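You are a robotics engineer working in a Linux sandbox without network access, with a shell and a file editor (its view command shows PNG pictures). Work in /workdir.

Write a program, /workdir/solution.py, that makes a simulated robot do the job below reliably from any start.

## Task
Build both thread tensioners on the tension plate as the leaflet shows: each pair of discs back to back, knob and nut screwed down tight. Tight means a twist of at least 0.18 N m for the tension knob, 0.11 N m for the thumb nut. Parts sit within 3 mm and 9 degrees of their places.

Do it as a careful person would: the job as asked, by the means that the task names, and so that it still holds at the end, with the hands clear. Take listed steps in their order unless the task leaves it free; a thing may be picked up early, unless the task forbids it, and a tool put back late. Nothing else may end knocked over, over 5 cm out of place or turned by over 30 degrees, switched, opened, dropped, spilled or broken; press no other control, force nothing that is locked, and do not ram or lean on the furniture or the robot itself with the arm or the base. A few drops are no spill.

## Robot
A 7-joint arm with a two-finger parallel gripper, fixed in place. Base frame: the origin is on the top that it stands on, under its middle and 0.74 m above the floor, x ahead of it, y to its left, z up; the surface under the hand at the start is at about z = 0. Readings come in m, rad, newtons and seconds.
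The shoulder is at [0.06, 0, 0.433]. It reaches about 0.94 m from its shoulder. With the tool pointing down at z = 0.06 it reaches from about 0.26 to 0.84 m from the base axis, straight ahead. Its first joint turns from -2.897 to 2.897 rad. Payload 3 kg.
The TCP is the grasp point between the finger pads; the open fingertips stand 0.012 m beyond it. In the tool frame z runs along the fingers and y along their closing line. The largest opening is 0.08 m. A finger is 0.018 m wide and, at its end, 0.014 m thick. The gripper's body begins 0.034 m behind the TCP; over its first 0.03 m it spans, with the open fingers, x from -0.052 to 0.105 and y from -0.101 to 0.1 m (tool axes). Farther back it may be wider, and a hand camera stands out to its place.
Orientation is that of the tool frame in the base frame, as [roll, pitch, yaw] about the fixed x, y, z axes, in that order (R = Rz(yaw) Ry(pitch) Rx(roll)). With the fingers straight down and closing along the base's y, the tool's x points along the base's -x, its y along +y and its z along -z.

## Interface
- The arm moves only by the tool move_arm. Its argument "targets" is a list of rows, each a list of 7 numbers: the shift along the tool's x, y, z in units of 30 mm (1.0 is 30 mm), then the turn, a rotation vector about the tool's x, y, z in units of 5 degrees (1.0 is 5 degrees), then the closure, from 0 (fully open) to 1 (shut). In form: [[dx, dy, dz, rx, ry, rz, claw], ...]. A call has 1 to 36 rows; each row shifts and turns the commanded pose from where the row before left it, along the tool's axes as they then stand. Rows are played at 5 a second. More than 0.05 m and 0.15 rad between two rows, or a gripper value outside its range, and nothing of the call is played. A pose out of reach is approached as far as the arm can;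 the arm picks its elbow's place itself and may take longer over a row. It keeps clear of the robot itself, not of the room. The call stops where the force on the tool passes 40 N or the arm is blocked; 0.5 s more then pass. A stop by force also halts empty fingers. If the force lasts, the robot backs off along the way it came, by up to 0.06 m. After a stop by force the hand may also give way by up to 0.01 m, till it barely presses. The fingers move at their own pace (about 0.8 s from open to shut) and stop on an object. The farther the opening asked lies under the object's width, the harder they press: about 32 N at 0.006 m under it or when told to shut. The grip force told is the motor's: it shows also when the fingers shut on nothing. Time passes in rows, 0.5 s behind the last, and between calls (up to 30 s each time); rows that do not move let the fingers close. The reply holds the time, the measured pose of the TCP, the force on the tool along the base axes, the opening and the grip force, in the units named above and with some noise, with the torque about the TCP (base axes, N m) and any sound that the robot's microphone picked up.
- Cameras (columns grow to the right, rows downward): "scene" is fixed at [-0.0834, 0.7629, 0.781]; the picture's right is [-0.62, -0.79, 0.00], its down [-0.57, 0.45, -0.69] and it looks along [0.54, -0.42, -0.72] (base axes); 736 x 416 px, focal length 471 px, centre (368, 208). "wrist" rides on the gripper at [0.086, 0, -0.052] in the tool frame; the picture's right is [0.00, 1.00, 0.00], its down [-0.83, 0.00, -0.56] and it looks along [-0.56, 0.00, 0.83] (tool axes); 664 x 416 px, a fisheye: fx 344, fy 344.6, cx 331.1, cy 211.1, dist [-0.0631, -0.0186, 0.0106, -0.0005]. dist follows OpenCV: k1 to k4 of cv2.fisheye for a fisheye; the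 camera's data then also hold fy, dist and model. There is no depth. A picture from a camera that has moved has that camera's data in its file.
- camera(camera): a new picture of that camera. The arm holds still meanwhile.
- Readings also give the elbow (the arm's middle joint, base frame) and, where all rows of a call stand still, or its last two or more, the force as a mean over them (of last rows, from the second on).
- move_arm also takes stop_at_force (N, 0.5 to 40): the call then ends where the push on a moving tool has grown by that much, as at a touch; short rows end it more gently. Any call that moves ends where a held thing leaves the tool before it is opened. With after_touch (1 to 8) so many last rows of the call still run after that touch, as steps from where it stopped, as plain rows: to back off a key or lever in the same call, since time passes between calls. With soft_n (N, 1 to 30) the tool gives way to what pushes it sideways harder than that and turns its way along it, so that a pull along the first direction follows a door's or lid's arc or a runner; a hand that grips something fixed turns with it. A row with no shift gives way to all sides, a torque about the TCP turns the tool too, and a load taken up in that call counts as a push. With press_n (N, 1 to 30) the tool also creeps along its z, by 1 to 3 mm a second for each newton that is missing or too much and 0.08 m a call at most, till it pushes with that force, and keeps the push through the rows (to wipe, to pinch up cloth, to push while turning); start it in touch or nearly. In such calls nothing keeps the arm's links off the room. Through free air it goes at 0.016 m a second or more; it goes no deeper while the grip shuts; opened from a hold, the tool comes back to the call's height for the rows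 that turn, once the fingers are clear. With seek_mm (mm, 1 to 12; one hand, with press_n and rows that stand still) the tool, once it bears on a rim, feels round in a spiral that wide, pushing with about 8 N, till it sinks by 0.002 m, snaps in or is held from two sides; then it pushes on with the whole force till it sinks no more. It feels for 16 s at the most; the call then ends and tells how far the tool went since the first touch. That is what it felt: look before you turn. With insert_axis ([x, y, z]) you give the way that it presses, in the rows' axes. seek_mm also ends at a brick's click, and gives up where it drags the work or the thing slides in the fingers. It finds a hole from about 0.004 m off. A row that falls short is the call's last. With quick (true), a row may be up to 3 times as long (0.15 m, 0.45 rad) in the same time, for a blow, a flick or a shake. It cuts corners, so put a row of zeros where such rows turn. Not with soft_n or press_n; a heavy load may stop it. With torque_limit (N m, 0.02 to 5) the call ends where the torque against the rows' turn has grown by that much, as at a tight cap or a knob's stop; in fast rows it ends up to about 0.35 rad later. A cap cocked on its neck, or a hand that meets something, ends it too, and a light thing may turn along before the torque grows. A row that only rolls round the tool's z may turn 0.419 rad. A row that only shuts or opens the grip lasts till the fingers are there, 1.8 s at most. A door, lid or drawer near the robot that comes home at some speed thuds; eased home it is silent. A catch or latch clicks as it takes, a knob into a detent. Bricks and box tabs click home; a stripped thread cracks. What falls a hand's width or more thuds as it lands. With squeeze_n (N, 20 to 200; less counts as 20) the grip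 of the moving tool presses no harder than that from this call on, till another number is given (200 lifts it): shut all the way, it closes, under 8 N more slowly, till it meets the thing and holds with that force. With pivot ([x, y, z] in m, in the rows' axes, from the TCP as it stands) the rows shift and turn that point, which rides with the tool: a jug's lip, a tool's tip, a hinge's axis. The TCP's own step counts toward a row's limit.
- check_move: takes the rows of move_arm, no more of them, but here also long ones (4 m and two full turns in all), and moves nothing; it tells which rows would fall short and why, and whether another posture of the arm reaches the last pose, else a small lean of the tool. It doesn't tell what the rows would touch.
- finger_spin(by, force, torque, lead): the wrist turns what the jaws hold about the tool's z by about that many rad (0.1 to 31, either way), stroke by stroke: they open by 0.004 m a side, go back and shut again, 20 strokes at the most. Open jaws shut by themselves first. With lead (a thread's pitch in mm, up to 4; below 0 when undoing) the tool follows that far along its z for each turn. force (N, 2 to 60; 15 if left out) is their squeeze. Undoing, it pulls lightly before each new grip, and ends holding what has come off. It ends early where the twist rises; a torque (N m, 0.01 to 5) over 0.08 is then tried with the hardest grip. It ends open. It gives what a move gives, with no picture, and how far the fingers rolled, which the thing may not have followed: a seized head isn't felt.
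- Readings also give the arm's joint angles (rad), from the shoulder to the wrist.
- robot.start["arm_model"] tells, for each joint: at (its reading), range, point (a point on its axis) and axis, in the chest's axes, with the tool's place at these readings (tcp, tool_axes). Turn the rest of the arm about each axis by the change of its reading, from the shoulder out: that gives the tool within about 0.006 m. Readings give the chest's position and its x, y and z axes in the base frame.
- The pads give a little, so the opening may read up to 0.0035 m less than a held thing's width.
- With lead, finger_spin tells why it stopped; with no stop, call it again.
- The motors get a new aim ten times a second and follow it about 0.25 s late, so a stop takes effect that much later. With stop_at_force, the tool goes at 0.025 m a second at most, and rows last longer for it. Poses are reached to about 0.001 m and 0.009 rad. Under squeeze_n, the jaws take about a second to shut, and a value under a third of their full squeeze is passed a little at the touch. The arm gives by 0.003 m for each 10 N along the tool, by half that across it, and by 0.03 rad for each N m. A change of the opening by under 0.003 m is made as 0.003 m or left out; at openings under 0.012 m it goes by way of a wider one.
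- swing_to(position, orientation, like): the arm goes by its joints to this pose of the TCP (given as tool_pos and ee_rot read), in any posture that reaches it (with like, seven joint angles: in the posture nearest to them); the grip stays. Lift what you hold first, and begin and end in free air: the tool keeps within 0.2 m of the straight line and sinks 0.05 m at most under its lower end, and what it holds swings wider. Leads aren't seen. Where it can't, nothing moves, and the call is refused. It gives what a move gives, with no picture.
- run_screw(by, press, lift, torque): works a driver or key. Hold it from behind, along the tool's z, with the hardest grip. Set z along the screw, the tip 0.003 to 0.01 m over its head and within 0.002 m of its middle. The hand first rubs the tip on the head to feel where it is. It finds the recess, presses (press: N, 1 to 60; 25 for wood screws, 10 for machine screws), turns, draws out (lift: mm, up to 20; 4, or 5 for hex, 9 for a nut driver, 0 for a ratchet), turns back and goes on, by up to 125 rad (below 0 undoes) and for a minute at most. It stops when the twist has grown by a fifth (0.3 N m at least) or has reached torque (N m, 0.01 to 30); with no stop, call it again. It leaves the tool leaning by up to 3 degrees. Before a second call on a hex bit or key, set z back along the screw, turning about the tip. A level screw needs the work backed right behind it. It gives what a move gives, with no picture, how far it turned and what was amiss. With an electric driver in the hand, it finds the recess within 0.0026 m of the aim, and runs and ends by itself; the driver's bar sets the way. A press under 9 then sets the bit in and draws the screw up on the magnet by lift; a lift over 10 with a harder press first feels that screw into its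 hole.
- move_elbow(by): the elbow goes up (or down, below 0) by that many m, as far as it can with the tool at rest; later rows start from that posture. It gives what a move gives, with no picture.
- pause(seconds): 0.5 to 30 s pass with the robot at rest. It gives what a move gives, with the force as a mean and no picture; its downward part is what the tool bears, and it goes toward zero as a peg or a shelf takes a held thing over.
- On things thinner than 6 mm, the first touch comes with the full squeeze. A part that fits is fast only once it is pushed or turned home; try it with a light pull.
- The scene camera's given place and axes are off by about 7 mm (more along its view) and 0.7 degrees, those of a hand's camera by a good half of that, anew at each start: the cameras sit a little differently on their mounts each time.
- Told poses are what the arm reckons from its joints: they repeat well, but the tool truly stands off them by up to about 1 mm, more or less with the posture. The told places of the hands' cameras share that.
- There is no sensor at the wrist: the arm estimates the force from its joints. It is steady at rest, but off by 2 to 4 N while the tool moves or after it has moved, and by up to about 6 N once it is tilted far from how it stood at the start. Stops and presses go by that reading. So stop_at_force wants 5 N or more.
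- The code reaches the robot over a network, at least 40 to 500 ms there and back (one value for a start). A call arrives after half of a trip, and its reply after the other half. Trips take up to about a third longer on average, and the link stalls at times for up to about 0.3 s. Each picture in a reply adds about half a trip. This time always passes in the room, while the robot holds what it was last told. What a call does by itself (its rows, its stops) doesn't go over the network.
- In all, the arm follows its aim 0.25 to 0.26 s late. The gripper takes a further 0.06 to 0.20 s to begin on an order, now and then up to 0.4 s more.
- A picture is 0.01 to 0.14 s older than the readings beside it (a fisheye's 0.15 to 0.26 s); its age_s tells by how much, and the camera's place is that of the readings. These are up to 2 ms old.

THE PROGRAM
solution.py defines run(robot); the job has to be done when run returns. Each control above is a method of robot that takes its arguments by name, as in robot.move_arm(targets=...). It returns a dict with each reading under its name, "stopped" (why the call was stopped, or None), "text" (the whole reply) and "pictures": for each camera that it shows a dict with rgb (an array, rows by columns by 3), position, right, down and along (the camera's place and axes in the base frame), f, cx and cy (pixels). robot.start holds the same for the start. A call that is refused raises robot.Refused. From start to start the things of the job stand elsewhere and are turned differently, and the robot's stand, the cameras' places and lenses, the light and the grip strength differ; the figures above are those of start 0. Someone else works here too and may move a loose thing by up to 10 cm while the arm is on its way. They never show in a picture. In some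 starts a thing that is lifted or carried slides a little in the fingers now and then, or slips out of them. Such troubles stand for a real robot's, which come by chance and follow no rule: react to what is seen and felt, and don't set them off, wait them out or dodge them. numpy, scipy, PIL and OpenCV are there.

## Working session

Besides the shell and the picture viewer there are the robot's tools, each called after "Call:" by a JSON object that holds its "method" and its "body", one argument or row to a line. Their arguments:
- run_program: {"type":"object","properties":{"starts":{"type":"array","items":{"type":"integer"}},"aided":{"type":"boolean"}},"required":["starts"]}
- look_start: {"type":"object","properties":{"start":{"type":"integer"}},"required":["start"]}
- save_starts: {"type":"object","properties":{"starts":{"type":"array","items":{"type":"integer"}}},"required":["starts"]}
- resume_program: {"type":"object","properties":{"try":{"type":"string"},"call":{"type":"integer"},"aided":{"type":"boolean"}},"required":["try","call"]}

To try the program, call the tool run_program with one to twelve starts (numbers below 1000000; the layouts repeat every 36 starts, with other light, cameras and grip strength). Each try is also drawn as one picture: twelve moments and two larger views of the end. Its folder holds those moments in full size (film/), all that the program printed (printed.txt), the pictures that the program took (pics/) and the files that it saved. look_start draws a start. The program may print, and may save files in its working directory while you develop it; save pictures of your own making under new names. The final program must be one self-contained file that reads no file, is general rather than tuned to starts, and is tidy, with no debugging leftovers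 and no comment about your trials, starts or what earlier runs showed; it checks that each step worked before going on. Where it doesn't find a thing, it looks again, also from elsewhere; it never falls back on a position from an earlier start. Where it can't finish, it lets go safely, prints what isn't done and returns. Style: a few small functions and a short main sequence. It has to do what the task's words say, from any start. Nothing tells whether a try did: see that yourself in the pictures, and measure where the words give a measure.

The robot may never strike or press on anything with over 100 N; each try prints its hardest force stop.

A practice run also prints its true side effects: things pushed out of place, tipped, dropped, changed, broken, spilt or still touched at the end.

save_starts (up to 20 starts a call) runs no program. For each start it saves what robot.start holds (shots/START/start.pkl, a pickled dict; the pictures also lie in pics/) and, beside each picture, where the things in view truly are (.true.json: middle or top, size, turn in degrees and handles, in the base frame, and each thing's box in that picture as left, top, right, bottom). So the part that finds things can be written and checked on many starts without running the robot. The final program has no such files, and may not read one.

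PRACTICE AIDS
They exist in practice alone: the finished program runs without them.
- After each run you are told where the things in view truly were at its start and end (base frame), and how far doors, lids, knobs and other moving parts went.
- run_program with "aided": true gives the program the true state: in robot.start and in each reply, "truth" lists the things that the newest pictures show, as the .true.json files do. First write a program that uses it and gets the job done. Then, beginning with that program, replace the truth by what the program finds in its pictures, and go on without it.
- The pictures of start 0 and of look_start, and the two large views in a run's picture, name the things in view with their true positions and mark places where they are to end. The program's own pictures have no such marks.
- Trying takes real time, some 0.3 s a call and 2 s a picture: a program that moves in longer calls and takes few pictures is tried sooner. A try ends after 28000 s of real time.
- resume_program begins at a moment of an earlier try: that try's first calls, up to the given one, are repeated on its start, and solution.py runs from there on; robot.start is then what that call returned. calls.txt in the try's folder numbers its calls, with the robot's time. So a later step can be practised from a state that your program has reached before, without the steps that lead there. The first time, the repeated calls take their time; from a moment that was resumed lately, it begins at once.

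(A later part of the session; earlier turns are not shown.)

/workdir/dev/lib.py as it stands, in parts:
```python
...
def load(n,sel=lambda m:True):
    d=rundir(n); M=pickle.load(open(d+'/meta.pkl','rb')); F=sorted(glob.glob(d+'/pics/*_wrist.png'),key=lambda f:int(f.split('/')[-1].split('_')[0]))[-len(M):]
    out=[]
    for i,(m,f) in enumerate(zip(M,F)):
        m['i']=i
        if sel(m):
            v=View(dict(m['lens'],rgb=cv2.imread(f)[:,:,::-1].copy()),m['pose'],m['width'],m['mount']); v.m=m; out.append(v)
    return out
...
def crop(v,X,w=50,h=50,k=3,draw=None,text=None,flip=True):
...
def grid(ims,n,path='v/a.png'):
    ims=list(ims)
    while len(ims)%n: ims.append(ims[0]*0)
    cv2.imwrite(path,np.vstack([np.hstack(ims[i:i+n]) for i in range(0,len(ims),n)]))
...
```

```bash
cd /workdir && cat dev/hook.py dev/lib.py dev/ed.py dev/t21.py dev/t22.py dev/sum.py dev/q.sh dev/bench.py dev/rank.py; ls dev runs
```

```text
# ======== dev hook
import pickle as _pk, sys as _sys, time as _time, traceback as _tb
np.set_printoptions(suppress=True, linewidth=200, precision=4)
_META = []; _SW = []
_run = run
class _Spy:
    def __init__(s, r): s._r = r; s.last = r.start; s.n = 0
    def __getattr__(s, k):
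        f = getattr(s._r, k)
        if k in ('start', 'Refused'): return f
        def g(**a):
            try: out = f(**a); s.n += 1
            except s._r.Refused as e:
                log('refused', k, str(e)[:200], np.round(a.get('like', 0), 2)); raise
            if k == 'swing_to':
                dq = np.array(out['joint angles']) - a['like']
                _SW.append((abs(np.array(s.last['joint angles']) - a['like']).max(), out['time_s'] - s.last['time_s'], abs(dq).max(), np.linalg.norm(np.array(out['tool_pos']) - a['position']),
                            (Rotation.from_euler('xyz', out['ee_rot']) * Rotation.from_euler('xyz', a['orientation']).inv()).magnitude()))
                if abs(dq).max() > .3: log('posture off', s.n, dq.round(2), np.round(a['like'], 2))
            if isinstance(out, dict) and 'tool_pos' in out:
                s.last = out
                if out.get('stopped') and 'as was asked' not in out['stopped']: log('  stopped', k, out['stopped'])
                if k == 'finger_spin': log('spin', out['tool_pos'][2], out.get('fingers rolled'))
                if out.get('sound'): log('SOUND', out['sound'])
            if k == 'camera': s.shot = out
            return out
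        return g
_pic = Arm.picture
def _picture(s):
    if len(_META) > 220 or s.state["time_s"] > 1900: raise SystemError("dev limit")
    v = _pic(s)
    st = [f.name for f in _tb.extract_stack()[-6:-1]]
    _META.append(dict(tag=getattr(s, 'tag', None), stack=st, pose=v.pose, width=v.width, mount=s.mount.copy(), n=s.robot.n,
                      lens={k: x for k, x in v.lens.items() if k != 'rgb'}, truth=s.robot.shot.get('truth'), t=s.state['time_s'],
                      room=_pk.loads(_pk.dumps({k: x for k, x in s.room.__dict__.items() if k in ('plate','leaflet','rise','boards')})), q=s.state['joint angles'], white=s.white,
                      loose=[(p.kind.name, *p[1:4]) for p in s.room.loose.values()], mounted=[p.name for p in s.room.mounted],
                      hold=getattr(s, 'hold', None) and (s.hold.kind.name, *s.hold[1:3])))
    v.index = len(_META) - 1
    if getattr(s, 'hold', None) and _META[-1]['truth']:
        t = min(_META[-1]['truth'], key=lambda t: np.linalg.norm(t['centre'] - v.pose[:3]) + (t['size'][0] > .05) + ('post' in t['name'])); k = s.hold.kind
        log('   true in hand', t['name'], ((t['centre'] - v.pose[:3]) @ v.tool - s.hold.centre - s.hold.axis * (k.top + k.bottom) / 2) * 1e3, t['tilt'], 'pic', v.index)
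    return v
Arm.picture = _picture
_LOG = []; _ROB = []
def log(*a):
    f = lambda x: np.round(x, 4 if abs(x) < .1 else 2) if isinstance(x, (float, np.floating)) else np.round(x, 2) if isinstance(x, np.ndarray) else x
    line = f'{_ROB[0].n:4d} {_ROB[0].last["time_s"]:6.0f} ' + ' '.join(str(f(x)) for x in a).replace('\n', ' | '); _LOG.append(line)
    if str(a[0]).isupper(): print(line[:200])
_inspect = inspect
def inspect(arm, spot, kinds, pairs):
    part = _inspect(arm, spot, kinds, pairs); k = part.kind; views = part.views
    T = _META[views[-1].index]['truth']; e = ''
    if T:
        c = part.centre + part.axis * (k.top + k.bottom) / 2
        t = min(T, key=lambda t: np.linalg.norm(t['centre'] - c)); e = (t['name'], ((c - t['centre']) * 1e3).round(1).tolist(), t['tilt'])
    log('inspect', spot.round(3).tolist(), k.name, part.score, 'tilt', round(np.degrees(np.arccos(part.axis[2]))), [v.index for v in views], e)
    return part
def _wrap(name, before=None, after=None):
    f = globals()[name]
    def g(*a, **k):
        if before: before(*a)
        try: out = f(*a, **k)
        except Trouble as t:
            if name == 'advance': log('trouble', t)
            raise
        if after: after(out, *a)
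        return out
    globals()[name] = g
_wrap('advance', lambda arm, post, kind, mount: log('advance', kind.name, mount))
_wrap('overview', lambda arm: log('overview'))
_wrap('plan', None, lambda out, *a: log('plan', getattr(out[2], '__name__', 'mount'), out[1].centre * 1e3, out[1].axis))
_wrap('look_again', None, lambda out, arm, part: log('again', (out.centre - part.centre) * 1e3, out.score, part.score, 'unseen' * (out is part), len(_META) - 1))
_wrap('take', None, lambda out, arm, *a: (log('hold', arm.hold.centre * 1e3, arm.hold.axis, arm.state["width"], arm.state["grasp_force"], arm.hold.pose), _EXTRA and arm.picture()))
_wrap('put_aside', lambda arm, c: log('ASIDE', arm.hold.kind.name))
for _n in ('slip_on', 'set_on'):
    _wrap(_n, lambda arm, post: (_EXTRA and arm.picture(), setattr(arm, 'tip', entry(arm.room, post, arm.pose, arm.hold))))
_EXTRA = True
_shift = Arm.shift
def _shift2(s, by, step=0.02, rest=0, touch=None):
    out = _shift(s, by, step, rest, touch); who = _sys._getframe(1).f_code.co_name
    if touch and who in ('slip_on', 'set_on'): log('POKE' if out and who == 'slip_on' else 'poke', s.hold.kind.name, (s.pose[:3] - s.tip) @ Rotation.from_euler('z', s.pose[3]).as_matrix() * 1e3, s.state['width'])
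    elif out and s.way: log('touch', who, (s.pose[:3] - s.way.pose[:3]) * 1e3)
    return out
Arm.shift = _shift2
def run(robot):
    t0 = _time.process_time(); w0 = _time.time()
    spy = _Spy(robot); _ROB.append(spy)
    try: _run(spy)
    except SystemError as e: print(e)
    finally:
        open('log.txt', 'w').write('\n'.join(_LOG) + '\n')
        np.save('swings.npy', _SW); _pk.dump(_META, open('meta.pkl', 'wb'))
        print('cpu', round(_time.process_time() - t0), 'wall', round(_time.time() - w0), 'sim', spy.last['time_s'], 'calls', spy.n, 'pics', len(_META))
import pickle,json,glob,sys,time,os
os.chdir('/workdir')
for _f in sorted(glob.glob('/workdir/src/[a-z]_*.py')): exec(compile(open(_f).read(),_f,'exec'))
np.set_printoptions(suppress=True,linewidth=200,precision=4)
def rundir(n):
    a=str(n).split(":"); return sorted(glob.glob(f"runs/{int(a[0]):03d}_start"+(a[1] if len(a)>1 else "*")))[0]
def load(n,sel=lambda m:True):
    d=rundir(n); M=pickle.load(open(d+'/meta.pkl','rb')); F=sorted(glob.glob(d+'/pics/*_wrist.png'),key=lambda f:int(f.split('/')[-1].split('_')[0]))[-len(M):]
    out=[]
    for i,(m,f) in enumerate(zip(M,F)):
        m['i']=i
        if sel(m):
            v=View(dict(m['lens'],rgb=cv2.imread(f)[:,:,::-1].copy()),m['pose'],m['width'],m['mount']); v.m=m; out.append(v)
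    return out
def room_of(m):
    r=Room(); r.__dict__.update(m['room']); return r
def truth(s):
    T={}
    for c in ('scene','wrist'):
        for t in json.load(open(f'shots/{s}/pics/000_{c}.true.json'))['things']: T[(t['name'],tuple(t['centre']))]=t
    return list(T.values())
def bgr(v,gamma=.75): return (255*(v.lens['rgb'][:,:,::-1]/255.)**gamma).astype(np.uint8)
def crop(v,X,w=50,h=50,k=3,draw=None,text=None,flip=True):
    c=np.clip(v.pixels(np.array(X,float)).round().astype(int),-100,[760,510])
    im=cv2.copyMakeBorder(bgr(v),400,400,400,400,0)[c[1]+400-h:c[1]+400+h,c[0]+400-w:c[0]+400+w]
    im=cv2.resize(im,None,fx=k,fy=k,interpolation=cv2.INTER_CUBIC)
    if draw is not None:
        for q in (v.pixels(draw[:,:3])-c+[w,h]+.5)*k-.5: cv2.circle(im,tuple(int(a) for a in q.round()),0 if k<3 else 1,(0,255,0),-1)
    im=np.ascontiguousarray(im[::-1,::-1]) if flip else im
    if text:
        for j,t in enumerate(str(text).split('\n')): cv2.putText(im,t,(2,11+12*j),0,.38,(0,0,0),3);cv2.putText(im,t,(2,11+12*j),0,.38,(0,255,255),1)
    return im
def full(v,draw=None,k=1,text=None):
    im=bgr(v).copy()
    if k!=1: im=cv2.resize(im,None,fx=k,fy=k,interpolation=cv2.INTER_AREA)
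    if draw is not None:
        for q in v.pixels(draw[:,:3])*k: cv2.circle(im,tuple(int(a) for a in q.round()),1,(0,255,0),-1)
    if text: cv2.putText(im,str(text),(2,12),0,.45,(0,255,255),1)
    return im
def grid(ims,n,path='v/a.png'):
    ims=list(ims)
    while len(ims)%n: ims.append(ims[0]*0)
    cv2.imwrite(path,np.vstack([np.hstack(ims[i:i+n]) for i in range(0,len(ims),n)]))
RUNS='12 13:1 13:4 13:8 13:21 13:33 14:5 14:7 14:10 14:19 14:20 14:22 14:24 14:29 14:30 15:6 15:13 15:18 15:15 15:32'.split()
def all_truth(r):
    T={}
    for m in pickle.load(open(rundir(r)+'/meta.pkl','rb')):
        for t in m['truth']: T[t['name'],t['tilt']>170 if 'board' not in t['name'] else t['yaw']]=t
    return list(T.values())
def is_part(t): return t['size'][0]<.05 and any(k in t['name'] for k in('felt','disc','collar','spring','ring','knob','nut'))
def kind_of(t):
    n=t['name']; d=t['tilt']>90
    return {'felt washer':FELT,'large tension disc':LARGE_DOME if d else LARGE_DISH,'small tension disc':SMALL_DOME if d else SMALL_DISH,'pressure collar':COLLAR,'large coil spring':LARGE_SPRING,'small coil spring':SMALL_SPRING,'scale ring':RING,'tension knob':KNOB,'thumb nut':NUT}[n]
def white_of(V,room):
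    P=to_world(room.plate,lattice(np.linspace(-.08,.08,20),np.linspace(-.033,.033,9),[.028]))
    return np.median(np.vstack([sample(v.tint,v.remount(V[-1].m['mount']).pixels(P))[v.shows(P)] for v in V if v.m['tag']=='plate']),0)[1:]
def pairs(V):
    D={}
    for v in V:
        if v.m['tag'][0]=='near': D.setdefault(str(v.m['tag'][1]),[]).append(v)
    return [(vs[0].m['tag'][1],vs) for vs in D.values() if len(vs)==2]
def floors_at(room,c):
    d=min(box_distance(to_local(b,np.r_[c[:2],0]),[*-BOARD_HALF,-1],[*BOARD_HALF,1]) for b in room.boards)
    return np.array([0.]*int(d>-.015)+[BOARD_Z]*int(d<.015))
def log(*a): print(*a)
KN={k.name:k for k in KINDS}
class FakeRobot:
    start={'joint angles':[0,-.27,0,2.7,0,.68,0],'width':.04,'tool_pos':[.4,0,.3],'ee_rot':[3.14,0,3.14]}
def room_of(m):
    r=Room(); r.__dict__.update(m['room'])
    r.loose={KN[p[0]]:Part(KN[p[0]],*p[1:]) for p in m.get('loose',[])}
    for n in m.get('mounted',[]):
        k=KN[n]; post=MAIN if k in MAIN.stack else PRE; r.mounted[k]=Part(k,np.r_[r.tip(post)[:2],seat(post,k)],UP,1)
    return r
def first_truth(r):
    T={}
    for m in pickle.load(open(rundir(r)+'/meta.pkl','rb'))[:15]:
        for t in m['truth']:
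            if is_part(t): T[kind_of(t)]=t
    return T
def sub(f,a,b):
    f='/workdir/'+f; s=open(f).read(); assert a in s,(f,a); open(f,'w').write(s.replace(a,b))
def between(f,a,b,new):
    f='/workdir/'+f; s=open(f).read(); i=s.index(a); j=s.index(b,i) if b else len(s); open(f,'w').write(s[:i]+new+s[j:])
from lib import *
def arm_at(r,n):
    M=pickle.load(open(rundir(r)+'/meta.pkl','rb')); m=[m for m in M if m['n']<=n][-1]
    arm=Arm(FakeRobot); arm.room=room_of(m); arm.state=dict(arm.state,width=m['width']); arm.state['joint angles']=m['q']; return arm,m
if __name__=='__main__':
    arm,m=arm_at('16:9',1857); q=np.array([[.27,.47,-.01,2.59,.01,.03,-1.36]]); r=arm.room
    (wp,wa),(p,a)=link_frames(q); print(p,to_local(r.leaflet,p),to_local(r.plate,p),arm.gaps(q),m['width'])
    B=hand_balls(m['width']); P=p[0]+B[:,:3]@a[0].T
    for f in (r.from_tall,r.from_things): d=f(P)-B[:,3]; print(d.min(),B[d.argmin()])
    B=FOREARM_BALLS; P=wp[0]+B[:,:3]@wa[0].T; print(r.from_tall(P)-B[:,3],to_local(r.leaflet,P))
    print([t for t in m['truth'] if t['name']=='leaflet'],to_world(r.leaflet,[0,.0965,0]),np.degrees(r.leaflet[2]))
    for run,n,k in (('16:3',891,NUT),('16:9',733,RING),('16:10',999,SMALL_SPRING)):
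        arm,m=arm_at(run,n); print(run,[p for p in m['loose'] if p[0]==k.name])
from t21 import *
import lib

def why(arm,k,endwise=False,skew=0):
    room=arm.room; part=room.loose.pop(k); op=2*k.radius+LEEWAY
    lib.ways=lambda *a:a[1:3]; P,c=grasps(arm,part,endwise,skew); lib.ways=ways
    B=hand_balls(op); pts=P[:,None,:3]+B[:,:3]@axes_of(P).swapaxes(1,2)
    G=np.array([f(pts)-B[:,3] for f in (room.from_tall,room.from_floor,room.from_things)]); g=G.min(2)
    ik=~np.isnan(postures(P)[...,0]).all(1)
    print(k.name,part.centre,part.axis,'plate',to_local(room.plate,part.centre),'leaf',to_local(room.leaflet,part.centre),len(P),'ik',ik.sum(),'free',(g>.0008).sum(1),(g.min(0)>.0008).sum(),'both',(ik&(g.min(0)>.0008)).sum(),len(arm.ranked(P,c,.0008,B)),len(list(grasps(arm,part,endwise,skew))))
    for i in np.argsort(-(g.min(0)-~ik))[:3]:
        path=np.linspace(P[i,:3],P[i,:3]+slanting(P[i]),8)
        print('  ',np.degrees(P[i,3:]).round(),in_hand(P[i],part).centre,g[:,i],B[G[:,i].min(0).argmin()],room.clearance(path,np.tile(axes_of(P[i]),(8,1,1)),B))
if __name__=='__main__':
  for r,k in (('15:13',LARGE_SPRING),('15:18',KNOB)):
    V=load(r,lambda m:m['i']==12); arm=Arm(FakeRobot); arm.room=room=room_of(V[-1].m); room.boards=BB[r]
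    t=[t for t in all_truth(r) if t['name']=='leaflet'][0]; y=np.radians(t['yaw']); room.leaflet=np.r_[to_world([*t['centre'][:2],y],[0,-.0965,0])[:2],y]
    room.loose={KN[p[0]]:Part(KN[p[0]],*p[1:]) for p in pickle.load(open(f'/tmp/parts{r}.pkl','rb')) if KINDS.index(KN[p[0]])>=KINDS.index(k)}
    why(arm,k)
import sys,glob,re,numpy as np
for f in sorted(glob.glob(f'/workdir/runs/{int(sys.argv[1]):03d}_start*/log.txt')):
    L=open(f).read().split('\n'); print('==',f.split('/')[-2],'overviews',[l.split()[1] for l in L if l.endswith('overview')],'refused',sum('refused' in l for l in L),'inspects',sum(' inspect ' in l for l in L))
    for l in L:
        l=re.sub(' +',' ',l)
        a=re.search(r'true in hand.*\[(.*)\]',l)
        if a and abs(np.array(a[1].split(),float)).max()>1.6: print(l)
        a=re.search(r'inspect.* (-?0\.\d+) tilt.*\[(.*?)\], \d+\)',l)
        if a and float(a[1])>.31 and (float(a[1])<.44 or abs(np.array(eval(a[2]))).max()>2): print(l[:150])
        if 'stopped' in l and 'rose to' not in l or ' touch take' in l or 'trouble' in l or 'touch back' in l: print(l[:130])
awk -v a=$2 -v b=$3 '$1>=a && $1<=b' /workdir/runs/$1/log.txt | grep -v "${4:-true in hand}" | sed -E 's/ +/ /g; s/tension //g; s/coil //g; s/swing_to it found no way there; nothing moved//' | awk '!/refused/ || ++r%12==1' | cut -c1-150
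from lib import *
import lib
from multiprocessing import Pool
cv2.setNumThreads(0)
C=pickle.load(open('v/cases.pkl','rb'))
def views_of(c): return [View(dict(l,rgb=cv2.imread(f)[:,:,::-1].copy()),p,w,m) for f,l,p,w,m in c['views']]
def room_c(c): r=Room(); r.__dict__.update(c['room']); return r
def one(a):
    i,names=a; c=C[i]; V=views_of(c); room=room_c(c); out={}
    for n in names:
        p=lib.identify(V,c['white'],[KN[n]],c['spot'],room); k=p.kind
        e=p.centre+p.axis*(k.top+k.bottom)/2-c['true']['centre'] if c['true'] else to_local(room.plate,p.centre)
        out[n]=(p.score,e*1e3,np.degrees(np.arccos(p.axis[2])))
    return out
def bench(names,sel=None,show=6):
    hard=pickle.load(open('v/hard.pkl','rb')) if os.path.exists('v/hard.pkl') and sel is None else None
    J=[(i,[n for n in names if hard is None or (i,n) in hard or c['true'] and kind_of(c['true']).name==n]) for i,c in enumerate(C) if sel is None or sel(c)]
    J=[j for j in J if j[1]]
    with Pool(2) as P: R=P.map(one,J,4)
    for n in names:
        rows=[(i,*r[n]) for (i,_),r in zip(J,R) if n in r]
        T=[x for x in rows if C[x[0]]['true'] and kind_of(C[x[0]]['true']).name==n]; F=sorted([x for x in rows if x[0] not in [t[0] for t in T]],key=lambda x:-x[1])
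        for lab,S in (('up',[x for x in T if not 10<C[x[0]]['true']['tilt']<170]),('odd',[x for x in T if 10<C[x[0]]['true']['tilt']<170])):
            if not S: continue
            s=np.array([x[1] for x in S]); e=np.array([np.linalg.norm(x[2][:2]) for x in S]); bad=[(x[0],C[x[0]]['run'],round(float(x[1]),2),round(x[3]),x[2].round(1).tolist()) for x in S if np.linalg.norm(x[2])>2.2 or abs(x[3]-C[x[0]]['true']['tilt'])>12 and not KN[n].pegged]
            print(n,lab,len(S),'score',np.percentile(s,[0,10,50,100]).round(2),'err',np.percentile(e,[50,90,100]).round(2),'bad',len(bad),bad[:4])
        for lab,S in (('cross',[x for x in F if C[x[0]]['true']]),('clutter',[x for x in F if not C[x[0]]['true']])):
            print('   ',lab,[(x[0],round(float(x[1]),2),round(x[3]),(C[x[0]]['true']['name'][:12],C[x[0]]['true']['tilt']) if C[x[0]]['true'] else x[2].round().astype(int).tolist()) for x in S[:show]])
    return J,R
if __name__=='__main__':
    names=[n.replace('_',' ') for n in sys.argv[1:]]
    bench(names)
from lib import *
import lib,re
from multiprocessing import Pool
cv2.setNumThreads(0)
def surveys():
    out=[]
    for d in sorted(glob.glob('runs/0*_start*/meta.pkl')):
        a=re.match(r'runs/(\d+)_start(\d+)',d); r=f'{int(a[1])}:{a[2]}'
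        if int(a[1])<16: continue
        M=pickle.load(open(d,'rb')); I=[i for i,m in enumerate(M) if 'overview' in m['stack']]
        if not I or not M[0]['truth']: continue
        G=np.split(I,np.flatnonzero(np.diff(I)>1)+1)
        out+=[(r,list(g)) for g in G[:2] if g[-1]+1<len(M)]
    return out
def setup(a):
    r,idx=a; V=load(r,lambda m:m['i'] in idx); room=room_of(pickle.load(open(rundir(r)+'/meta.pkl','rb'))[idx[-1]+1]); room.loose={}
    T={tuple(t['centre']):t for v in V for t in v.m['truth'] if is_part(t) and t['centre'][2]<.036}
    return V,room,list(T.values())
def one(a):
    V,room,T=setup(a); S=lib.strange_spots(V,room); junk=[]; res=[]
    while len(S) and T and len(junk)<30:
        t=min(T,key=lambda t:apart(S[0],np.array(t['centre']))); c=np.array(t['centre'])
        if apart(S[0],c)<.018: T.remove(t); res.append((t['name'],len(junk),c)); S=S[apart(S,c)>kind_of(t).radius+.009]
        else: junk.append(S[0]); S=S[apart(S,S[0])>.015]
    return res+[(t['name'],99,np.array(t['centre'])) for t in T],junk
if __name__=='__main__':
    A=surveys()
    with Pool(2) as P: R=P.map(one,A)
    print(len(A))
    for i,(a,(res,junk)) in enumerate(zip(A,R)):
        if junk: print(i,a[0],a[1][0],[(n,j) for n,j,c in res if j])
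dev:
ba.py
ba2.py
base.py
bench.py
cam.py
collect.py
ed.py
hook.py
lib.py
mkcases.py
mont.py
mount.py
mount2.py
names.py
q.sh
rank.py
recal.py
show.py
sum.py
t1.py
t10.py
t11.py
t12.py
t13.py
t14.py
t15.py
t16.py
t17.py
t18.py
t19.py
t2.py
t20.py
t21.py
t22.py
t23.py
t24.py
t25.py
t26.py
t27.py
t28.py
t29.py
t3.py
t30.py
t4.py
t5.py
t6.py
t7.py
t8.py
t9.py
tr.py
tr2.py

runs:
002_start1
004_start2
005_start2
006_start2
007_start2
008_start2
009_start2
010_start2
011_start2
012_start0
013_start1
013_start21
013_start22
013_start33
013_start4
013_start8
014_start10
014_start13
014_start18
014_start19
014_start20
014_start22
014_start24
014_start29
014_start30
014_start5
014_start6
014_start7
015_start13
015_start15
015_start18
015_start32
015_start6
016_start10
016_start2
016_start3
016_start9
017_start0
017_start1
017_start10
017_start13
017_start18
017_start19
017_start21
017_start22
017_start29
017_start4
017_start5
017_start8
018_start1
018_start13
018_start18
018_start19
018_start29
018_start5
```

```bash
cd /workdir; cat dev/t19.py dev/t24.py dev/mkcases.py
```

```text
from lib import *
from multiprocessing import Pool
np.set_printoptions(precision=1)
BB=pickle.load(open('/tmp/boards.pkl','rb'))
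def one(r):
    cv2.setNumThreads(1); t0=time.time()
    V=load(r); arm=Arm(FakeRobot); arm.room=room=room_of(V[-1].m); white=white_of(V,room); room.boards=BB[r]
    t=[t for t in all_truth(r) if t['name']=='leaflet'][0]; y=np.radians(t['yaw']); room.leaflet=np.r_[to_world([*t['centre'][:2],y],[0,-.0965,0])[:2],y]
    fn=f'/tmp/parts{r}.pkl'
    if not os.path.exists(fn):
        P=[]
        for t,vs in pairs(V):
            c=np.array(t['centre']); k=kind_of(t); s=c+.004
            p=identify(vs,white,KINDS,s,room.floors(s,.02)); P.append((k.name,*p[1:4]))
            if p.kind is not k: print(r,'WRONG',k.name,p.kind.name,p.score)
        pickle.dump(P,open(fn,'wb'))
    del V
    room.loose={KN[p[0]]:Part(KN[p[0]],*p[1:]) for p in pickle.load(open(fn,'rb'))}
    t1=time.time(); o=[]
    for post in (MAIN,PRE):
        for k in post.stack:
            if k not in room.loose: o.append(k.name+' nodata'); continue
            part=room.loose.pop(k)
            for _ in range(4):
                try: W,part,goal=plan(arm,part,post)
                except Trouble: o.append(k.name+' NONE'); break
                h=in_hand(W[0].pose,part); mode=getattr(goal,'__name__','')
                if mode or abs(W[0].pose[4])>.4 or abs(h.centre[0])>.001: o.append(f'{k.name} {mode} pitch {np.degrees(W[0].pose[4]):.0f} rel {np.degrees(upright_pitch(h)):.0f} {h.centre[::2]*1e3}')
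                if not mode: break
                part=in_room(next(iter(goal(arm,h))).pose,h); part=part._replace(axis=unit(part.axis.round(4)))
            room.mounted[k]=Part(k,np.r_[room.tip(post)[:2],seat(post,k)],UP,1)
    print(r,round(t1-t0),round(time.time()-t1),'; '.join(o),flush=True)
Pool(2).map(one,sys.argv[1:] or RUNS,1)
from lib import *
r=sys.argv[1]; idx=[int(a) for a in sys.argv[2].split(',')]; X=[float(a) for a in sys.argv[3].split(',')] if len(sys.argv)>3 else None
V=load(r,lambda m:m['i'] in idx)
if X: grid([crop(v,X,55,55,3,text=f"{v.m['i']} d={np.linalg.norm(v.place-X):.2f}") for v in V],min(4,len(V)))
else: grid([full(v,k=.75,text=v.m['i'])[::-1,::-1] for v in V],min(2,len(V)))
from lib import *
import re
BB=pickle.load(open('/tmp/boards.pkl','rb'))
def files(r,n): return sorted(glob.glob(rundir(r)+'/pics/*_wrist.png'),key=lambda f:int(f.split('/')[-1].split('_')[0]))[-n:]
def true_at(ms,spot):
    out=None
    for m in ms:
        T=[t for t in m['truth'] if is_part(t) and apart(np.array(t['centre']),spot)<.017]
        if not T: return None
        t=min(T,key=lambda t:apart(np.array(t['centre']),spot))
        if out and t['centre']!=out['centre']: return None
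        out=t
    return out
C=[]
def add(r,M,F,idx,spot,room,white,mount=None):
    ms=[M[i] for i in idx]; t=true_at(ms,spot)
    near=[u for m in ms for u in m['truth'] if is_part(u) and apart(np.array(u['centre']),spot)<.04]
    if t is None and near: return
    if t and t['centre'][2]>.045: return
    if any(c['run']==r and apart(c['spot'],spot)<.012 and (c['idx'][:2]==idx[:2] or t is None) for c in C): return
    C.append(dict(run=r,idx=idx,spot=spot,room=room,white=white,true=t,views=[(F[i],M[i]['lens'],M[i]['pose'],M[i]['width'],M[i]['mount'] if mount is None else mount) for i in idx]))
for r in RUNS:
    M=pickle.load(open(rundir(r)+'/meta.pkl','rb')); F=files(r,len(M)); V=load(r,lambda m:m['tag']=='plate' or m['i']==len(M)-1); room=room_of(M[-1]); room.boards=BB[r]; w=white_of(V,room)
    D={}
    for i,m in enumerate(M):
        if m['tag'][0]=='near': D.setdefault(str(m['tag'][1]),[]).append(i)
    for idx in D.values():
        if len(idx)==2:
            t=M[idx[0]]['tag'][1]; c=np.array(t['centre'] if isinstance(t,dict) else t)
            add(r,M,F,idx,c+[.003,-.002,0],dict(plate=room.plate,leaflet=room.leaflet,rise=room.rise,boards=room.boards),w)
for d in sorted(glob.glob('runs/0*_start*/log.txt')):
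    a=re.match(r'runs/(\d+)_start(\d+)',d); r=f'{int(a[1])}:{a[2]}'
    if int(a[1])<16 or not os.path.exists(rundir(r)+'/meta.pkl'): continue
    M=pickle.load(open(rundir(r)+'/meta.pkl','rb')); F=files(r,len(M))
    if not M or not M[0]['truth'] or len(F)<len(M): continue
    for l in open(d):
        a=re.search(r' inspect (\[.*?\]).*tilt \d+ (\[.*?\])',l)
        if a: idx=eval(a[2]); add(r,M,F,idx,np.array(eval(a[1])),M[idx[-1]]['room'],M[idx[-1]]['white'])
pickle.dump(C,open('v/cases.pkl','wb'))
from collections import Counter
print(len(C),Counter((c['true']['name'],round(c['true']['tilt']/45)*45) if c['true'] else None for c in C))
```

```bash
cd /workdir && grep -n "trouble\|plan\|advance\|overview" runs/018_start13/log.txt | cut -c1-150 | head -60; echo; grep -n "trouble\|plan\|advance\|overview\|touch" runs/018_start19/log.txt | cut -c1-150 | tail -40
```

```text
1:  23     33 overview
13: 131    222 advance scale ring False
14: 131    222 plan mount [386.75 166.73   4.52] [0. 0. 1.]
15: 131    222 advance tension knob False
16: 131    222 plan mount [546.06 183.21  14.32] [0. 0. 1.]
17: 131    222 advance thumb nut False
18: 131    222 plan mount [734.35 360.74  12.63] [0. 0. 1.]
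19: 131    222 advance felt washer True
20: 131    222 plan mount [259.22   3.05  20.49] [0. 0. 1.]
27: 161    267 advance lower large disc True
28: 161    267 plan mount [390.96  42.78  15.49] [0. 0. 1.]
35: 189    303 advance upper large disc True
36: 189    303 plan mount [545.96 482.31  22.53] [0. 0. 1.]
43: 219    343 advance pressure collar True
44: 219    343 plan mount [304.39  90.25  22.95] [0. 0. 1.]
51: 249    382 advance large spring True
52: 249    382 trouble there is no way to take the large spring
53: 249    382 advance large spring True
55: 264    414 trouble there is no way to take the large spring
56: 264    414 advance large spring True
58: 278    446 trouble there is no way to take the large spring
59: 278    446 advance large spring True
61: 292    480 trouble there is no way to take the large spring
62: 292    480 advance large spring True
64: 305    511 trouble there is no way to take the large spring
65: 305    511 advance large spring True
67: 318    541 trouble there is no way to take the large spring
68: 318    541 advance large spring True
70: 331    572 trouble there is no way to take the large spring
71: 331    572 advance large spring True
73: 344    603 trouble there is no way to take the large spring
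74: 344    603 advance lower small disc True
75: 344    603 plan mount [638.88 452.3   15.53] [0. 0. 1.]
82: 373    648 advance upper small disc True
83: 373    648 plan mount [370.64 109.89  22.46] [0. 0. 1.]
90: 404    688 advance small spring True
91: 404    688 plan mount [360.15 254.82  12.03] [0. 0. 1.]
98: 435    726 advance thumb nut True
99: 435    726 plan mount [734.35 360.74  12.63] [0. 0. 1.]

18: 146    252 plan mount [ 420.91 -160.33    4.54] [0. 0. 1.]
19: 146    252 advance tension knob False
20: 146    252 plan mount [271.23  84.51  14.38] [0. 0. 1.]
21: 146    252 advance thumb nut False
22: 146    252 plan mount [711.5  117.06  12.72] [0. 0. 1.]
23: 146    252 advance felt washer True
24: 146    252 plan mount [ 353.75 -179.09   20.5 ] [0. 0. 1.]
31: 177    298 advance lower large disc True
32: 177    298 plan mount [421.61 -58.99  15.6 ] [0. 0. 1.]
39: 205    333 advance upper large disc True
40: 205    333 plan mount [570.82 315.62  22.59] [0. 0. 1.]
47: 231    364 advance pressure collar True
48: 231    364 plan mount [326.6  -84.65  23.01] [0. 0. 1.]
55: 258    396 advance large spring True
56: 258    396 plan mount [774.42 410.66   7.52] [0. 0. 1.]
63: 283    430 advance scale ring True
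64: 283    430 plan mount [ 420.91 -160.33    4.54] [0. 0. 1.]
71: 311    466 advance tension knob True
72: 311    466 plan mount [271.23  84.51  14.38] [0. 0. 1.]
81: 341    590 advance lower small disc True
82: 341    590 plan mount [668.54 328.32  15.52] [0. 0. 1.]
89: 367    622 advance upper small disc True
90: 367    622 plan mount [360.81 -24.56  22.54] [0. 0. 1.]
97: 398    660 advance small spring True
98: 398    660 plan layings [560.63 193.74   5.54] [-0.56  0.83  0.  ]
100: 405    670 touch <genexpr> [ 0.2  -0.29 20.76]
101: 405    670 trouble the fingers met something at the small spring
102: 406    671 advance small spring True
104: 421    696 plan layings [560.38 193.88   5.6 ] [-0.56  0.83 -0.02]
106: 427    708 touch <genexpr> [ 0.23 -0.12 20.6 ]
107: 427    708 trouble the fingers met something at the small spring
108: 428    709 advance small spring True
110: 443    734 plan layings [560.49 193.89   5.56] [-0.56  0.83  0.  ]
113: 456    752 trouble stopped in row 1: the force on the tool passed its limit at 40 N (the readings are from after the stop); the commanded pose is
116: 469    769 overview
122: 539    889 overview
133: 652   1079 overview
159: 802   1320 advance small spring True
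161: 808   1328 overview
167: 878   1451 overview
```

```bash
cd /workdir && export OMP_NUM_THREADS=1 && grep -n "inspect.*spring" runs/018_start13/log.txt | head -3 | cut -c1-200; grep -n "inspect.*small spring\|again" runs/018_start19/log.txt | tail -8 | cut -c1-200; cat > dev/t31.py <<'E'
from lib import *
A=load('18:13',lambda m:m['i'] in eval(sys.argv[1])); B=load('18:19',lambda m:m['i'] in eval(sys.argv[2]))
grid([crop(v,[.646,.583,.007],90,90,2,text=v.m['i']) for v in A]+[crop(v,[.5605,.1938,.005],90,90,2,text=v.m['i']) for v in B],3)
E
```

```text
9: 103    171 inspect [0.358, 0.257, 0.012] small spring 0.58 tilt 0 [29, 30] ('small coil spring', [-0.9, -0.2, 0.0], 0)
10: 118    200 inspect [0.652, 0.577, 0.012] large spring 0.45 tilt 86 [31, 32, 33, 34] ('large coil spring', [-1.3, 0.1, -0.0], 90)
54: 264    414 inspect [0.645, 0.583, 0.007] large spring 0.44 tilt 89 [51, 52, 53, 54] ('large coil spring', [-0.9, -0.1, -0.0], 90)
157: 793   1306 inspect [0.579, 0.177, 0.012] small spring 0.31 tilt 91 [153, 154] ('small coil spring', [1.3, 1.1, -1.4], 100)
158: 802   1320 inspect [0.524, 0.164, 0.032] small spring 0.22 tilt 91 [183, 184] ('small tension disc', [-23.1, 25.0, -5.5], 180)
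160: 808   1328 inspect [0.431, 0.24, 0.01] small spring 0.0017 tilt 0 [185, 186] ('small coil spring', [-148.9, 46.0, 5.0], 100)
162: 859   1420 inspect [0.561, 0.19, 0.012] small spring 0.31 tilt 92 [198, 199, 200, 201] ('small coil spring', [-0.5, 0.1, -1.3], 100)
163: 865   1430 inspect [0.716, 0.374, 0.018] small spring 0.16 tilt 0 [202, 203] ('peg board', [68.2, 35.8, 8.0], 0)
164: 871   1438 inspect [0.579, 0.31, 0.018] small spring 0.15 tilt 0 [204, 205] ('peg board', [-69.3, -36.4, 8.0], 0)
165: 871   1438 inspect [0.75, 0.377, 0.012] small spring 0.0395 tilt 95 [202, 203] ('peg board', [108.0, 14.8, -6.5], 0)
166: 878   1451 inspect [0.691, 0.111, 0.012] small spring 0.0503 tilt 94 [206, 207] ('thumb nut', [-13.6, 4.3, -3.5], 0)
```

```bash
cd /workdir && export OMP_NUM_THREADS=1 && grep -n "inspect.*small spring" runs/018_start19/log.txt | head -4 | cut -c1-200; python3 dev/t31.py "[31,32,33]" "$(grep "inspect.*small spring" runs/018_start19/log.txt | head -1 | sed -E 's/.*tilt [0-9]+ (\[[0-9, ]*\]).*/\1/')[:3]"
```

```text
11: 138    233 inspect [0.562, 0.188, 0.012] small spring 0.36 tilt 90 [38, 39, 40, 41] ('small coil spring', [0.6, 0.7, -0.5], 90)
12: 138    233 inspect [0.751, 0.379, 0.012] small spring 0.18 tilt 87 [32, 33] ('large coil spring', [-22.6, -37.6, -2.5], 0)
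15: 146    252 inspect [0.417, -0.135, 0.012] small spring 0.16 tilt 0 [36, 37] ('scale ring', [-8.6, 14.0, 14.0], 0)
16: 146    252 inspect [0.552, 0.201, 0.012] small spring 0.17 tilt 89 [38, 39] ('small coil spring', [-7.1, 11.8, -0.4], 90)
```

View /workdir/v/a.png

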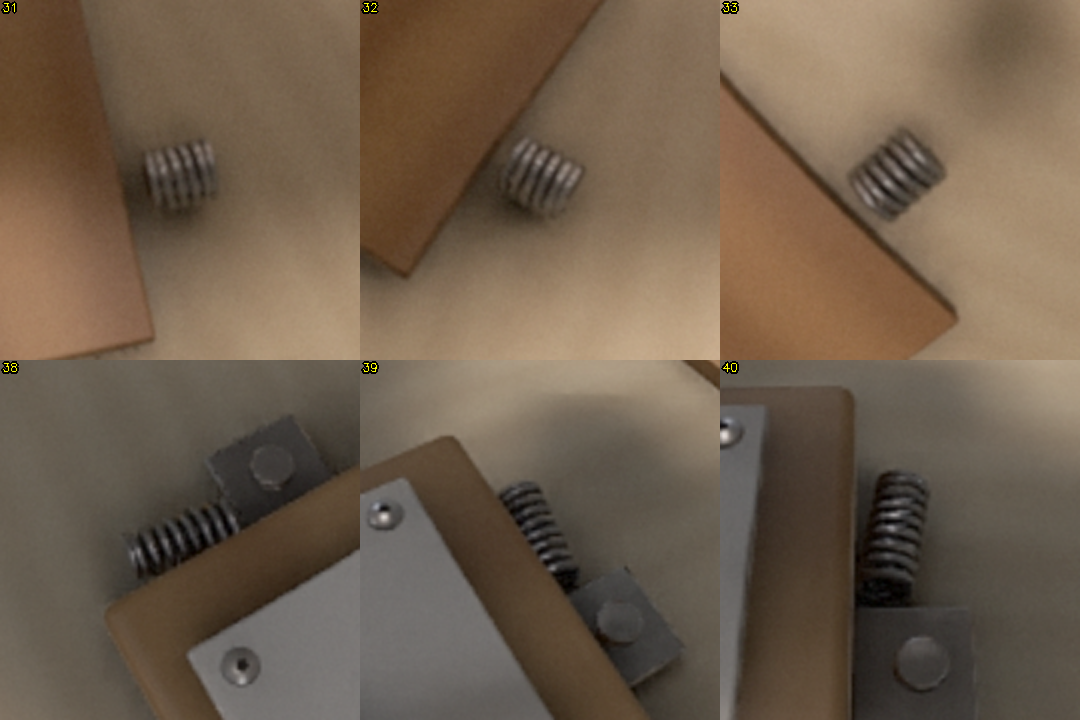

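```bash
cd /workdir && grep -c refused runs/01[678]_start*/log.txt; grep -h refused runs/01[678]_start*/log.txt | sed -E 's/ +/ /g' | awk '{$1="";$2="";print}' | sort | uniq -c | sort -rn | cut -c1-170 | head -70
```

```text
runs/016_start10/log.txt:0
runs/016_start2/log.txt:0
runs/016_start3/log.txt:0
runs/016_start9/log.txt:0
runs/017_start0/log.txt:0
runs/017_start1/log.txt:0
runs/017_start18/log.txt:77
runs/017_start19/log.txt:0
runs/017_start21/log.txt:0
runs/017_start22/log.txt:0
runs/017_start4/log.txt:0
runs/017_start8/log.txt:0
runs/018_start1/log.txt:0
runs/018_start13/log.txt:0
runs/018_start18/log.txt:77
runs/018_start19/log.txt:0
runs/018_start29/log.txt:0
runs/018_start5/log.txt:0
     16   refused swing_to it found no way there; nothing moved [ 0.19 0.47 0.02 2.94 0.85 0.3 -0.4 ]
     12   refused swing_to it found no way there; nothing moved [-1.06 -1.52 1.04 2.94 0.71 2.05 -0.7 ]
     12   refused swing_to it found no way there; nothing moved [ 0.7 -0.13 0. 2.92 0. 0.36 -3.23]
     11   refused swing_to it found no way there; nothing moved [-0.19 0.48 0.25 2.96 0.82 0.22 -0.27]
     10   refused swing_to it found no way there; nothing moved [ 0.73 0.18 -0.01 2.8 -0.22 0.51 -3.25]
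      9   refused swing_to it found no way there; nothing moved [-1.17 -1.57 1.03 2.95 0.76 2.13 -0.57]
      9   refused swing_to it found no way there; nothing moved [ 0.7 -0.13 0. 2.92 0. 0.36 -2.97]
      8   refused swing_to it found no way there; nothing moved [ 0.99 0.56 -0.33 2.94 0.9 0.31 -0.8 ]
      8   refused swing_to it found no way there; nothing moved [ 0.14 0.48 -0.01 2.91 0.22 0.4 -0.1 ]
      7   refused swing_to it found no way there; nothing moved [ 0.7 -0.13 0. 2.92 0. 0.36 -2.96]
      4   refused swing_to it found no way there; nothing moved [ 0.9 0.21 -0.18 2.78 0.22 0.5 -3.16]
      4   refused swing_to it found no way there; nothing moved [ 0.82 0.21 -0.1 2.79 -0. 0.49 -3.21]
      4   refused swing_to it found no way there; nothing moved [ 0.22 0.51 -0.28 2.97 -0.2 0.3 -0.11]
      4   refused swing_to it found no way there; nothing moved [ 0.22 -0.62 -0.64 2.82 -0.46 0.9 -3.17]
      3   refused swing_to it found no way there; nothing moved [ 1.17 0.22 -0.38 2.81 -0.22 0.44 -3.46]
      3   refused swing_to it found no way there; nothing moved [ 0.98 -0.12 -0.32 2.81 0.02 0.79 -3.01]
      3   refused swing_to it found no way there; nothing moved [ 0.9 0.21 -0.18 2.78 0.22 0.51 -3.16]
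      3   refused swing_to it found no way there; nothing moved [ 0.82 0.21 -0.06 2.87 0.21 0.07 -3.11]
      3   refused swing_to it found no way there; nothing moved [ 0.58 0.21 0.06 2.87 -0.21 0.07 -3.34]
      2   refused swing_to it found no way there; nothing moved [-0.31 0.48 -0.03 2.93 -0.51 0.39 0.2 ]
      2   refused swing_to it found no way there; nothing moved [ 0.95 0.19 -0.24 2.79 0.22 0.53 -3.16]
      2   refused swing_to it found no way there; nothing moved [ 0.5 0.21 0.16 2.8 0.22 0.47 -2.96]
      2   refused swing_to it found no way there; nothing moved [ 0.23 -0.62 -0.64 2.82 -0.46 0.9 -3.16]
      2   refused swing_to it found no way there; nothing moved [ 0.22 -0.62 -0.64 2.82 -0.46 0.9 -3.16]
      1   refused swing_to it found no way there; nothing moved [-0.3 0.49 -0.04 2.93 -0.51 0.39 0.2 ]
      1   refused swing_to it found no way there; nothing moved [-0.3 0.49 -0.03 2.93 -0.51 0.39 0.2 ]
      1   refused swing_to it found no way there; nothing moved [ 1.17 0.22 -0.39 2.81 -0.22 0.44 -3.46]
      1   refused swing_to it found no way there; nothing moved [ 1.17 -0.5 -0.31 2.81 -0.2 0.83 1.29]
      1   refused swing_to it found no way there; nothing moved [ 0.91 -1.5 -1.06 2.98 -0.6 1.83 1.1 ]
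      1   refused swing_to it found no way there; nothing moved [ 0.76 0.51 -0.23 2.98 0.54 0.22 -0.55]
      1   refused swing_to it found no way there; nothing moved [ 0.75 0.51 -0.22 2.98 0.54 0.22 -0.55]
      1   refused swing_to it found no way there; nothing moved [ 0.2 0.48 -0.03 2.91 -0.51 0.41 0.18]
      1   refused swing_to it found no way there; nothing moved [ 0.19 0.47 0.02 2.94 0.85 0.29 -0.41]
      1   refused swing_to it found no way there; nothing moved [ 0.12 0.48 0. 2.91 -0.22 0.4 0.09]
      1   refused swing_to it found no way there; nothing moved [ 0.06 0.48 0.02 2.91 0.51 0.41 -0.19]
```

```bash
cd /workdir && grep -v "true in hand" runs/018_start18/log.txt | sed -E 's/ +/ /g; s/swing_to it found no way there; nothing moved//' | awk '/refused/{c++} c>0' | cut -c1-110 | uniq | awk 'NR<=100' | grep -n "" | sed -n '1,100p' | awk '/refused/{print $2,$3,$5,$6,$7,$8,$9,$10,$11,$12; next} /advance|plan|hold/{print}' | head -90
```

```text
391 733 [ 0.9 0.21 -0.18 2.78 0.22 0.51 -3.16]
392 737 [ 0.9 0.21 -0.18 2.78 0.22 0.51 -3.16]
392 737 [ 0.95 0.19 -0.24 2.79 0.22 0.53 -3.16]
392 737 [ 0.7 -0.13 0. 2.92 0. 0.36 -2.96]
392 737 [ 0.98 -0.12 -0.32 2.81 0.02 0.79 -3.01]
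392 737 [ 0.82 0.21 -0.06 2.87 0.21 0.07 -3.11]
393 739 [ 0.7 -0.13 0. 2.92 0. 0.36 -2.96]
393 739 [ 0.98 -0.12 -0.32 2.81 0.02 0.79 -3.01]
393 739 [ 0.82 0.21 -0.06 2.87 0.21 0.07 -3.11]
394 742 [ 0.95 0.19 -0.24 2.79 0.22 0.53 -3.16]
394 742 [ 0.7 -0.13 0. 2.92 0. 0.36 -2.96]
394 742 [ 0.98 -0.12 -0.32 2.81 0.02 0.79 -3.01]
394 742 [ 0.82 0.21 -0.06 2.87 0.21 0.07 -3.11]
16: 405 766 advance large spring True
17: 405 766 plan mount [294.02 448.36 15.49] [0. 0. 1.]
19: 419 784 hold [-0.39 -0. 7.46] [ 0. -0. -1.] 0.0134 35.9 [ 0.29 0.45 0.02 -1.84 0. -0. ]
22: 434 802 advance scale ring True
23: 434 802 plan mount [394.6 -58.13 4.54] [0. 0. 1.]
25: 445 821 hold [-0.13 0. 9.08] [ 0. -0. -1.] 0.033 35.7 [ 0.39 -0.06 0.01 3.14 0. -0. ]
28: 457 838 advance tension knob True
29: 457 838 plan mount [ 84.84 474.89 14.35] [0. 0. 1.]
31: 463 846 advance tension knob True
35: 509 925 plan mount [169.2 489.81 14.36] [0. 0. 1.]
37: 518 938 hold [0.01 0. 6.42] [ 0. -0. -1.] 0.029 36.0 [ 0.17 0.49 0.02 -0.26 0. -0. ]
42: 536 1053 advance lower small disc True
43: 536 1053 plan mount [314.66 489.12 15.48] [0. 0. 1.]
45: 546 1069 hold [-0.18 -0. 7.75] [-0. -0. -1.] 0.0246 36.4 [ 0.31 0.49 0.02 1.57 0. -0. ]
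48: 557 1084 advance upper small disc True
49: 557 1084 plan mount [204.18 18.24 22.53] [0. 0. 1.]
559 1088 [ 0.99 0.56 -0.33 2.94 0.9 0.31 -0.8
560 1091 [ 0.99 0.56 -0.33 2.94 0.9 0.31 -0.8
562 1093 [ 0.99 0.56 -0.33 2.94 0.9 0.31 -0.8
564 1097 [ 0.99 0.56 -0.33 2.94 0.9 0.31 -0.8
565 1098 [ 0.99 0.56 -0.33 2.94 0.9 0.31 -0.8
566 1100 [ 0.99 0.56 -0.33 2.94 0.9 0.31 -0.8
567 1104 [ 0.99 0.56 -0.33 2.94 0.9 0.31 -0.8
568 1106 [ 0.99 0.56 -0.33 2.94 0.9 0.31 -0.8
568 1106 [ 0.19 0.47 0.02 2.94 0.85 0.3 -0.4
569 1108 [ 0.19 0.47 0.02 2.94 0.85 0.3 -0.4
570 1109 [ 0.19 0.47 0.02 2.94 0.85 0.3 -0.4
571 1110 [ 0.19 0.47 0.02 2.94 0.85 0.3 -0.4
572 1112 [ 0.19 0.47 0.02 2.94 0.85 0.3 -0.4
573 1114 [ 0.19 0.47 0.02 2.94 0.85 0.3 -0.4
575 1116 [ 0.19 0.47 0.02 2.94 0.85 0.3 -0.4
576 1118 [ 0.19 0.47 0.02 2.94 0.85 0.3 -0.4
577 1121 [ 0.19 0.47 0.02 2.94 0.85 0.3 -0.4
578 1123 [ 0.19 0.47 0.02 2.94 0.85 0.3 -0.4
579 1124 [ 0.19 0.47 0.02 2.94 0.85 0.3 -0.4
580 1126 [ 0.19 0.47 0.02 2.94 0.85 0.3 -0.4
581 1128 [ 0.19 0.47 0.02 2.94 0.85 0.3 -0.4
582 1130 [ 0.19 0.47 0.02 2.94 0.85 0.3 -0.4
584 1134 [-1.06 -1.52 1.04 2.94 0.71 2.05 -0.7 ]
585 1136 [-1.06 -1.52 1.04 2.94 0.71 2.05 -0.7 ]
586 1137 [-1.06 -1.52 1.04 2.94 0.71 2.05 -0.7 ]
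587 1139 [-1.06 -1.52 1.04 2.94 0.71 2.05 -0.7 ]
588 1140 [-1.06 -1.52 1.04 2.94 0.71 2.05 -0.7 ]
589 1142 [-1.06 -1.52 1.04 2.94 0.71 2.05 -0.7 ]
590 1143 [-1.06 -1.52 1.04 2.94 0.71 2.05 -0.7 ]
591 1144 [-1.06 -1.52 1.04 2.94 0.71 2.05 -0.7 ]
592 1146 [-1.06 -1.52 1.04 2.94 0.71 2.05 -0.7 ]
593 1147 [-1.06 -1.52 1.04 2.94 0.71 2.05 -0.7 ]
594 1150 [-1.06 -1.52 1.04 2.94 0.71 2.05 -0.7 ]
595 1152 [-1.06 -1.52 1.04 2.94 0.71 2.05 -0.7 ]
597 1157 [ 0.19 0.47 0.02 2.94 0.85 0.3 -0.4
598 1157 [-0.19 0.48 0.25 2.96 0.82 0.22 -0.27] 
599 1160 [-0.19 0.48 0.25 2.96 0.82 0.22 -0.27] 
600 1163 [-0.19 0.48 0.25 2.96 0.82 0.22 -0.27] 
602 1166 [-0.19 0.48 0.25 2.96 0.82 0.22 -0.27] 
603 1169 [-0.19 0.48 0.25 2.96 0.82 0.22 -0.27] 
604 1171 [-0.19 0.48 0.25 2.96 0.82 0.22 -0.27] 
605 1174 [-0.19 0.48 0.25 2.96 0.82 0.22 -0.27] 
606 1176 [-0.19 0.48 0.25 2.96 0.82 0.22 -0.27] 
606 1176 [ 0.91 -1.5 -1.06 2.98 -0.6 1.83 1.1
608 1179 [-0.19 0.48 0.25 2.96 0.82 0.22 -0.27] 
608 1179 [-1.17 -1.57 1.03 2.95 0.76 2.13 -0.57] 
609 1180 [-1.17 -1.57 1.03 2.95 0.76 2.13 -0.57] 
610 1182 [-1.17 -1.57 1.03 2.95 0.76 2.13 -0.57] 
611 1184 [-1.17 -1.57 1.03 2.95 0.76 2.13 -0.57] 
612 1186 [-1.17 -1.57 1.03 2.95 0.76 2.13 -0.57] 
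613 1188 [-1.17 -1.57 1.03 2.95 0.76 2.13 -0.57] 
```

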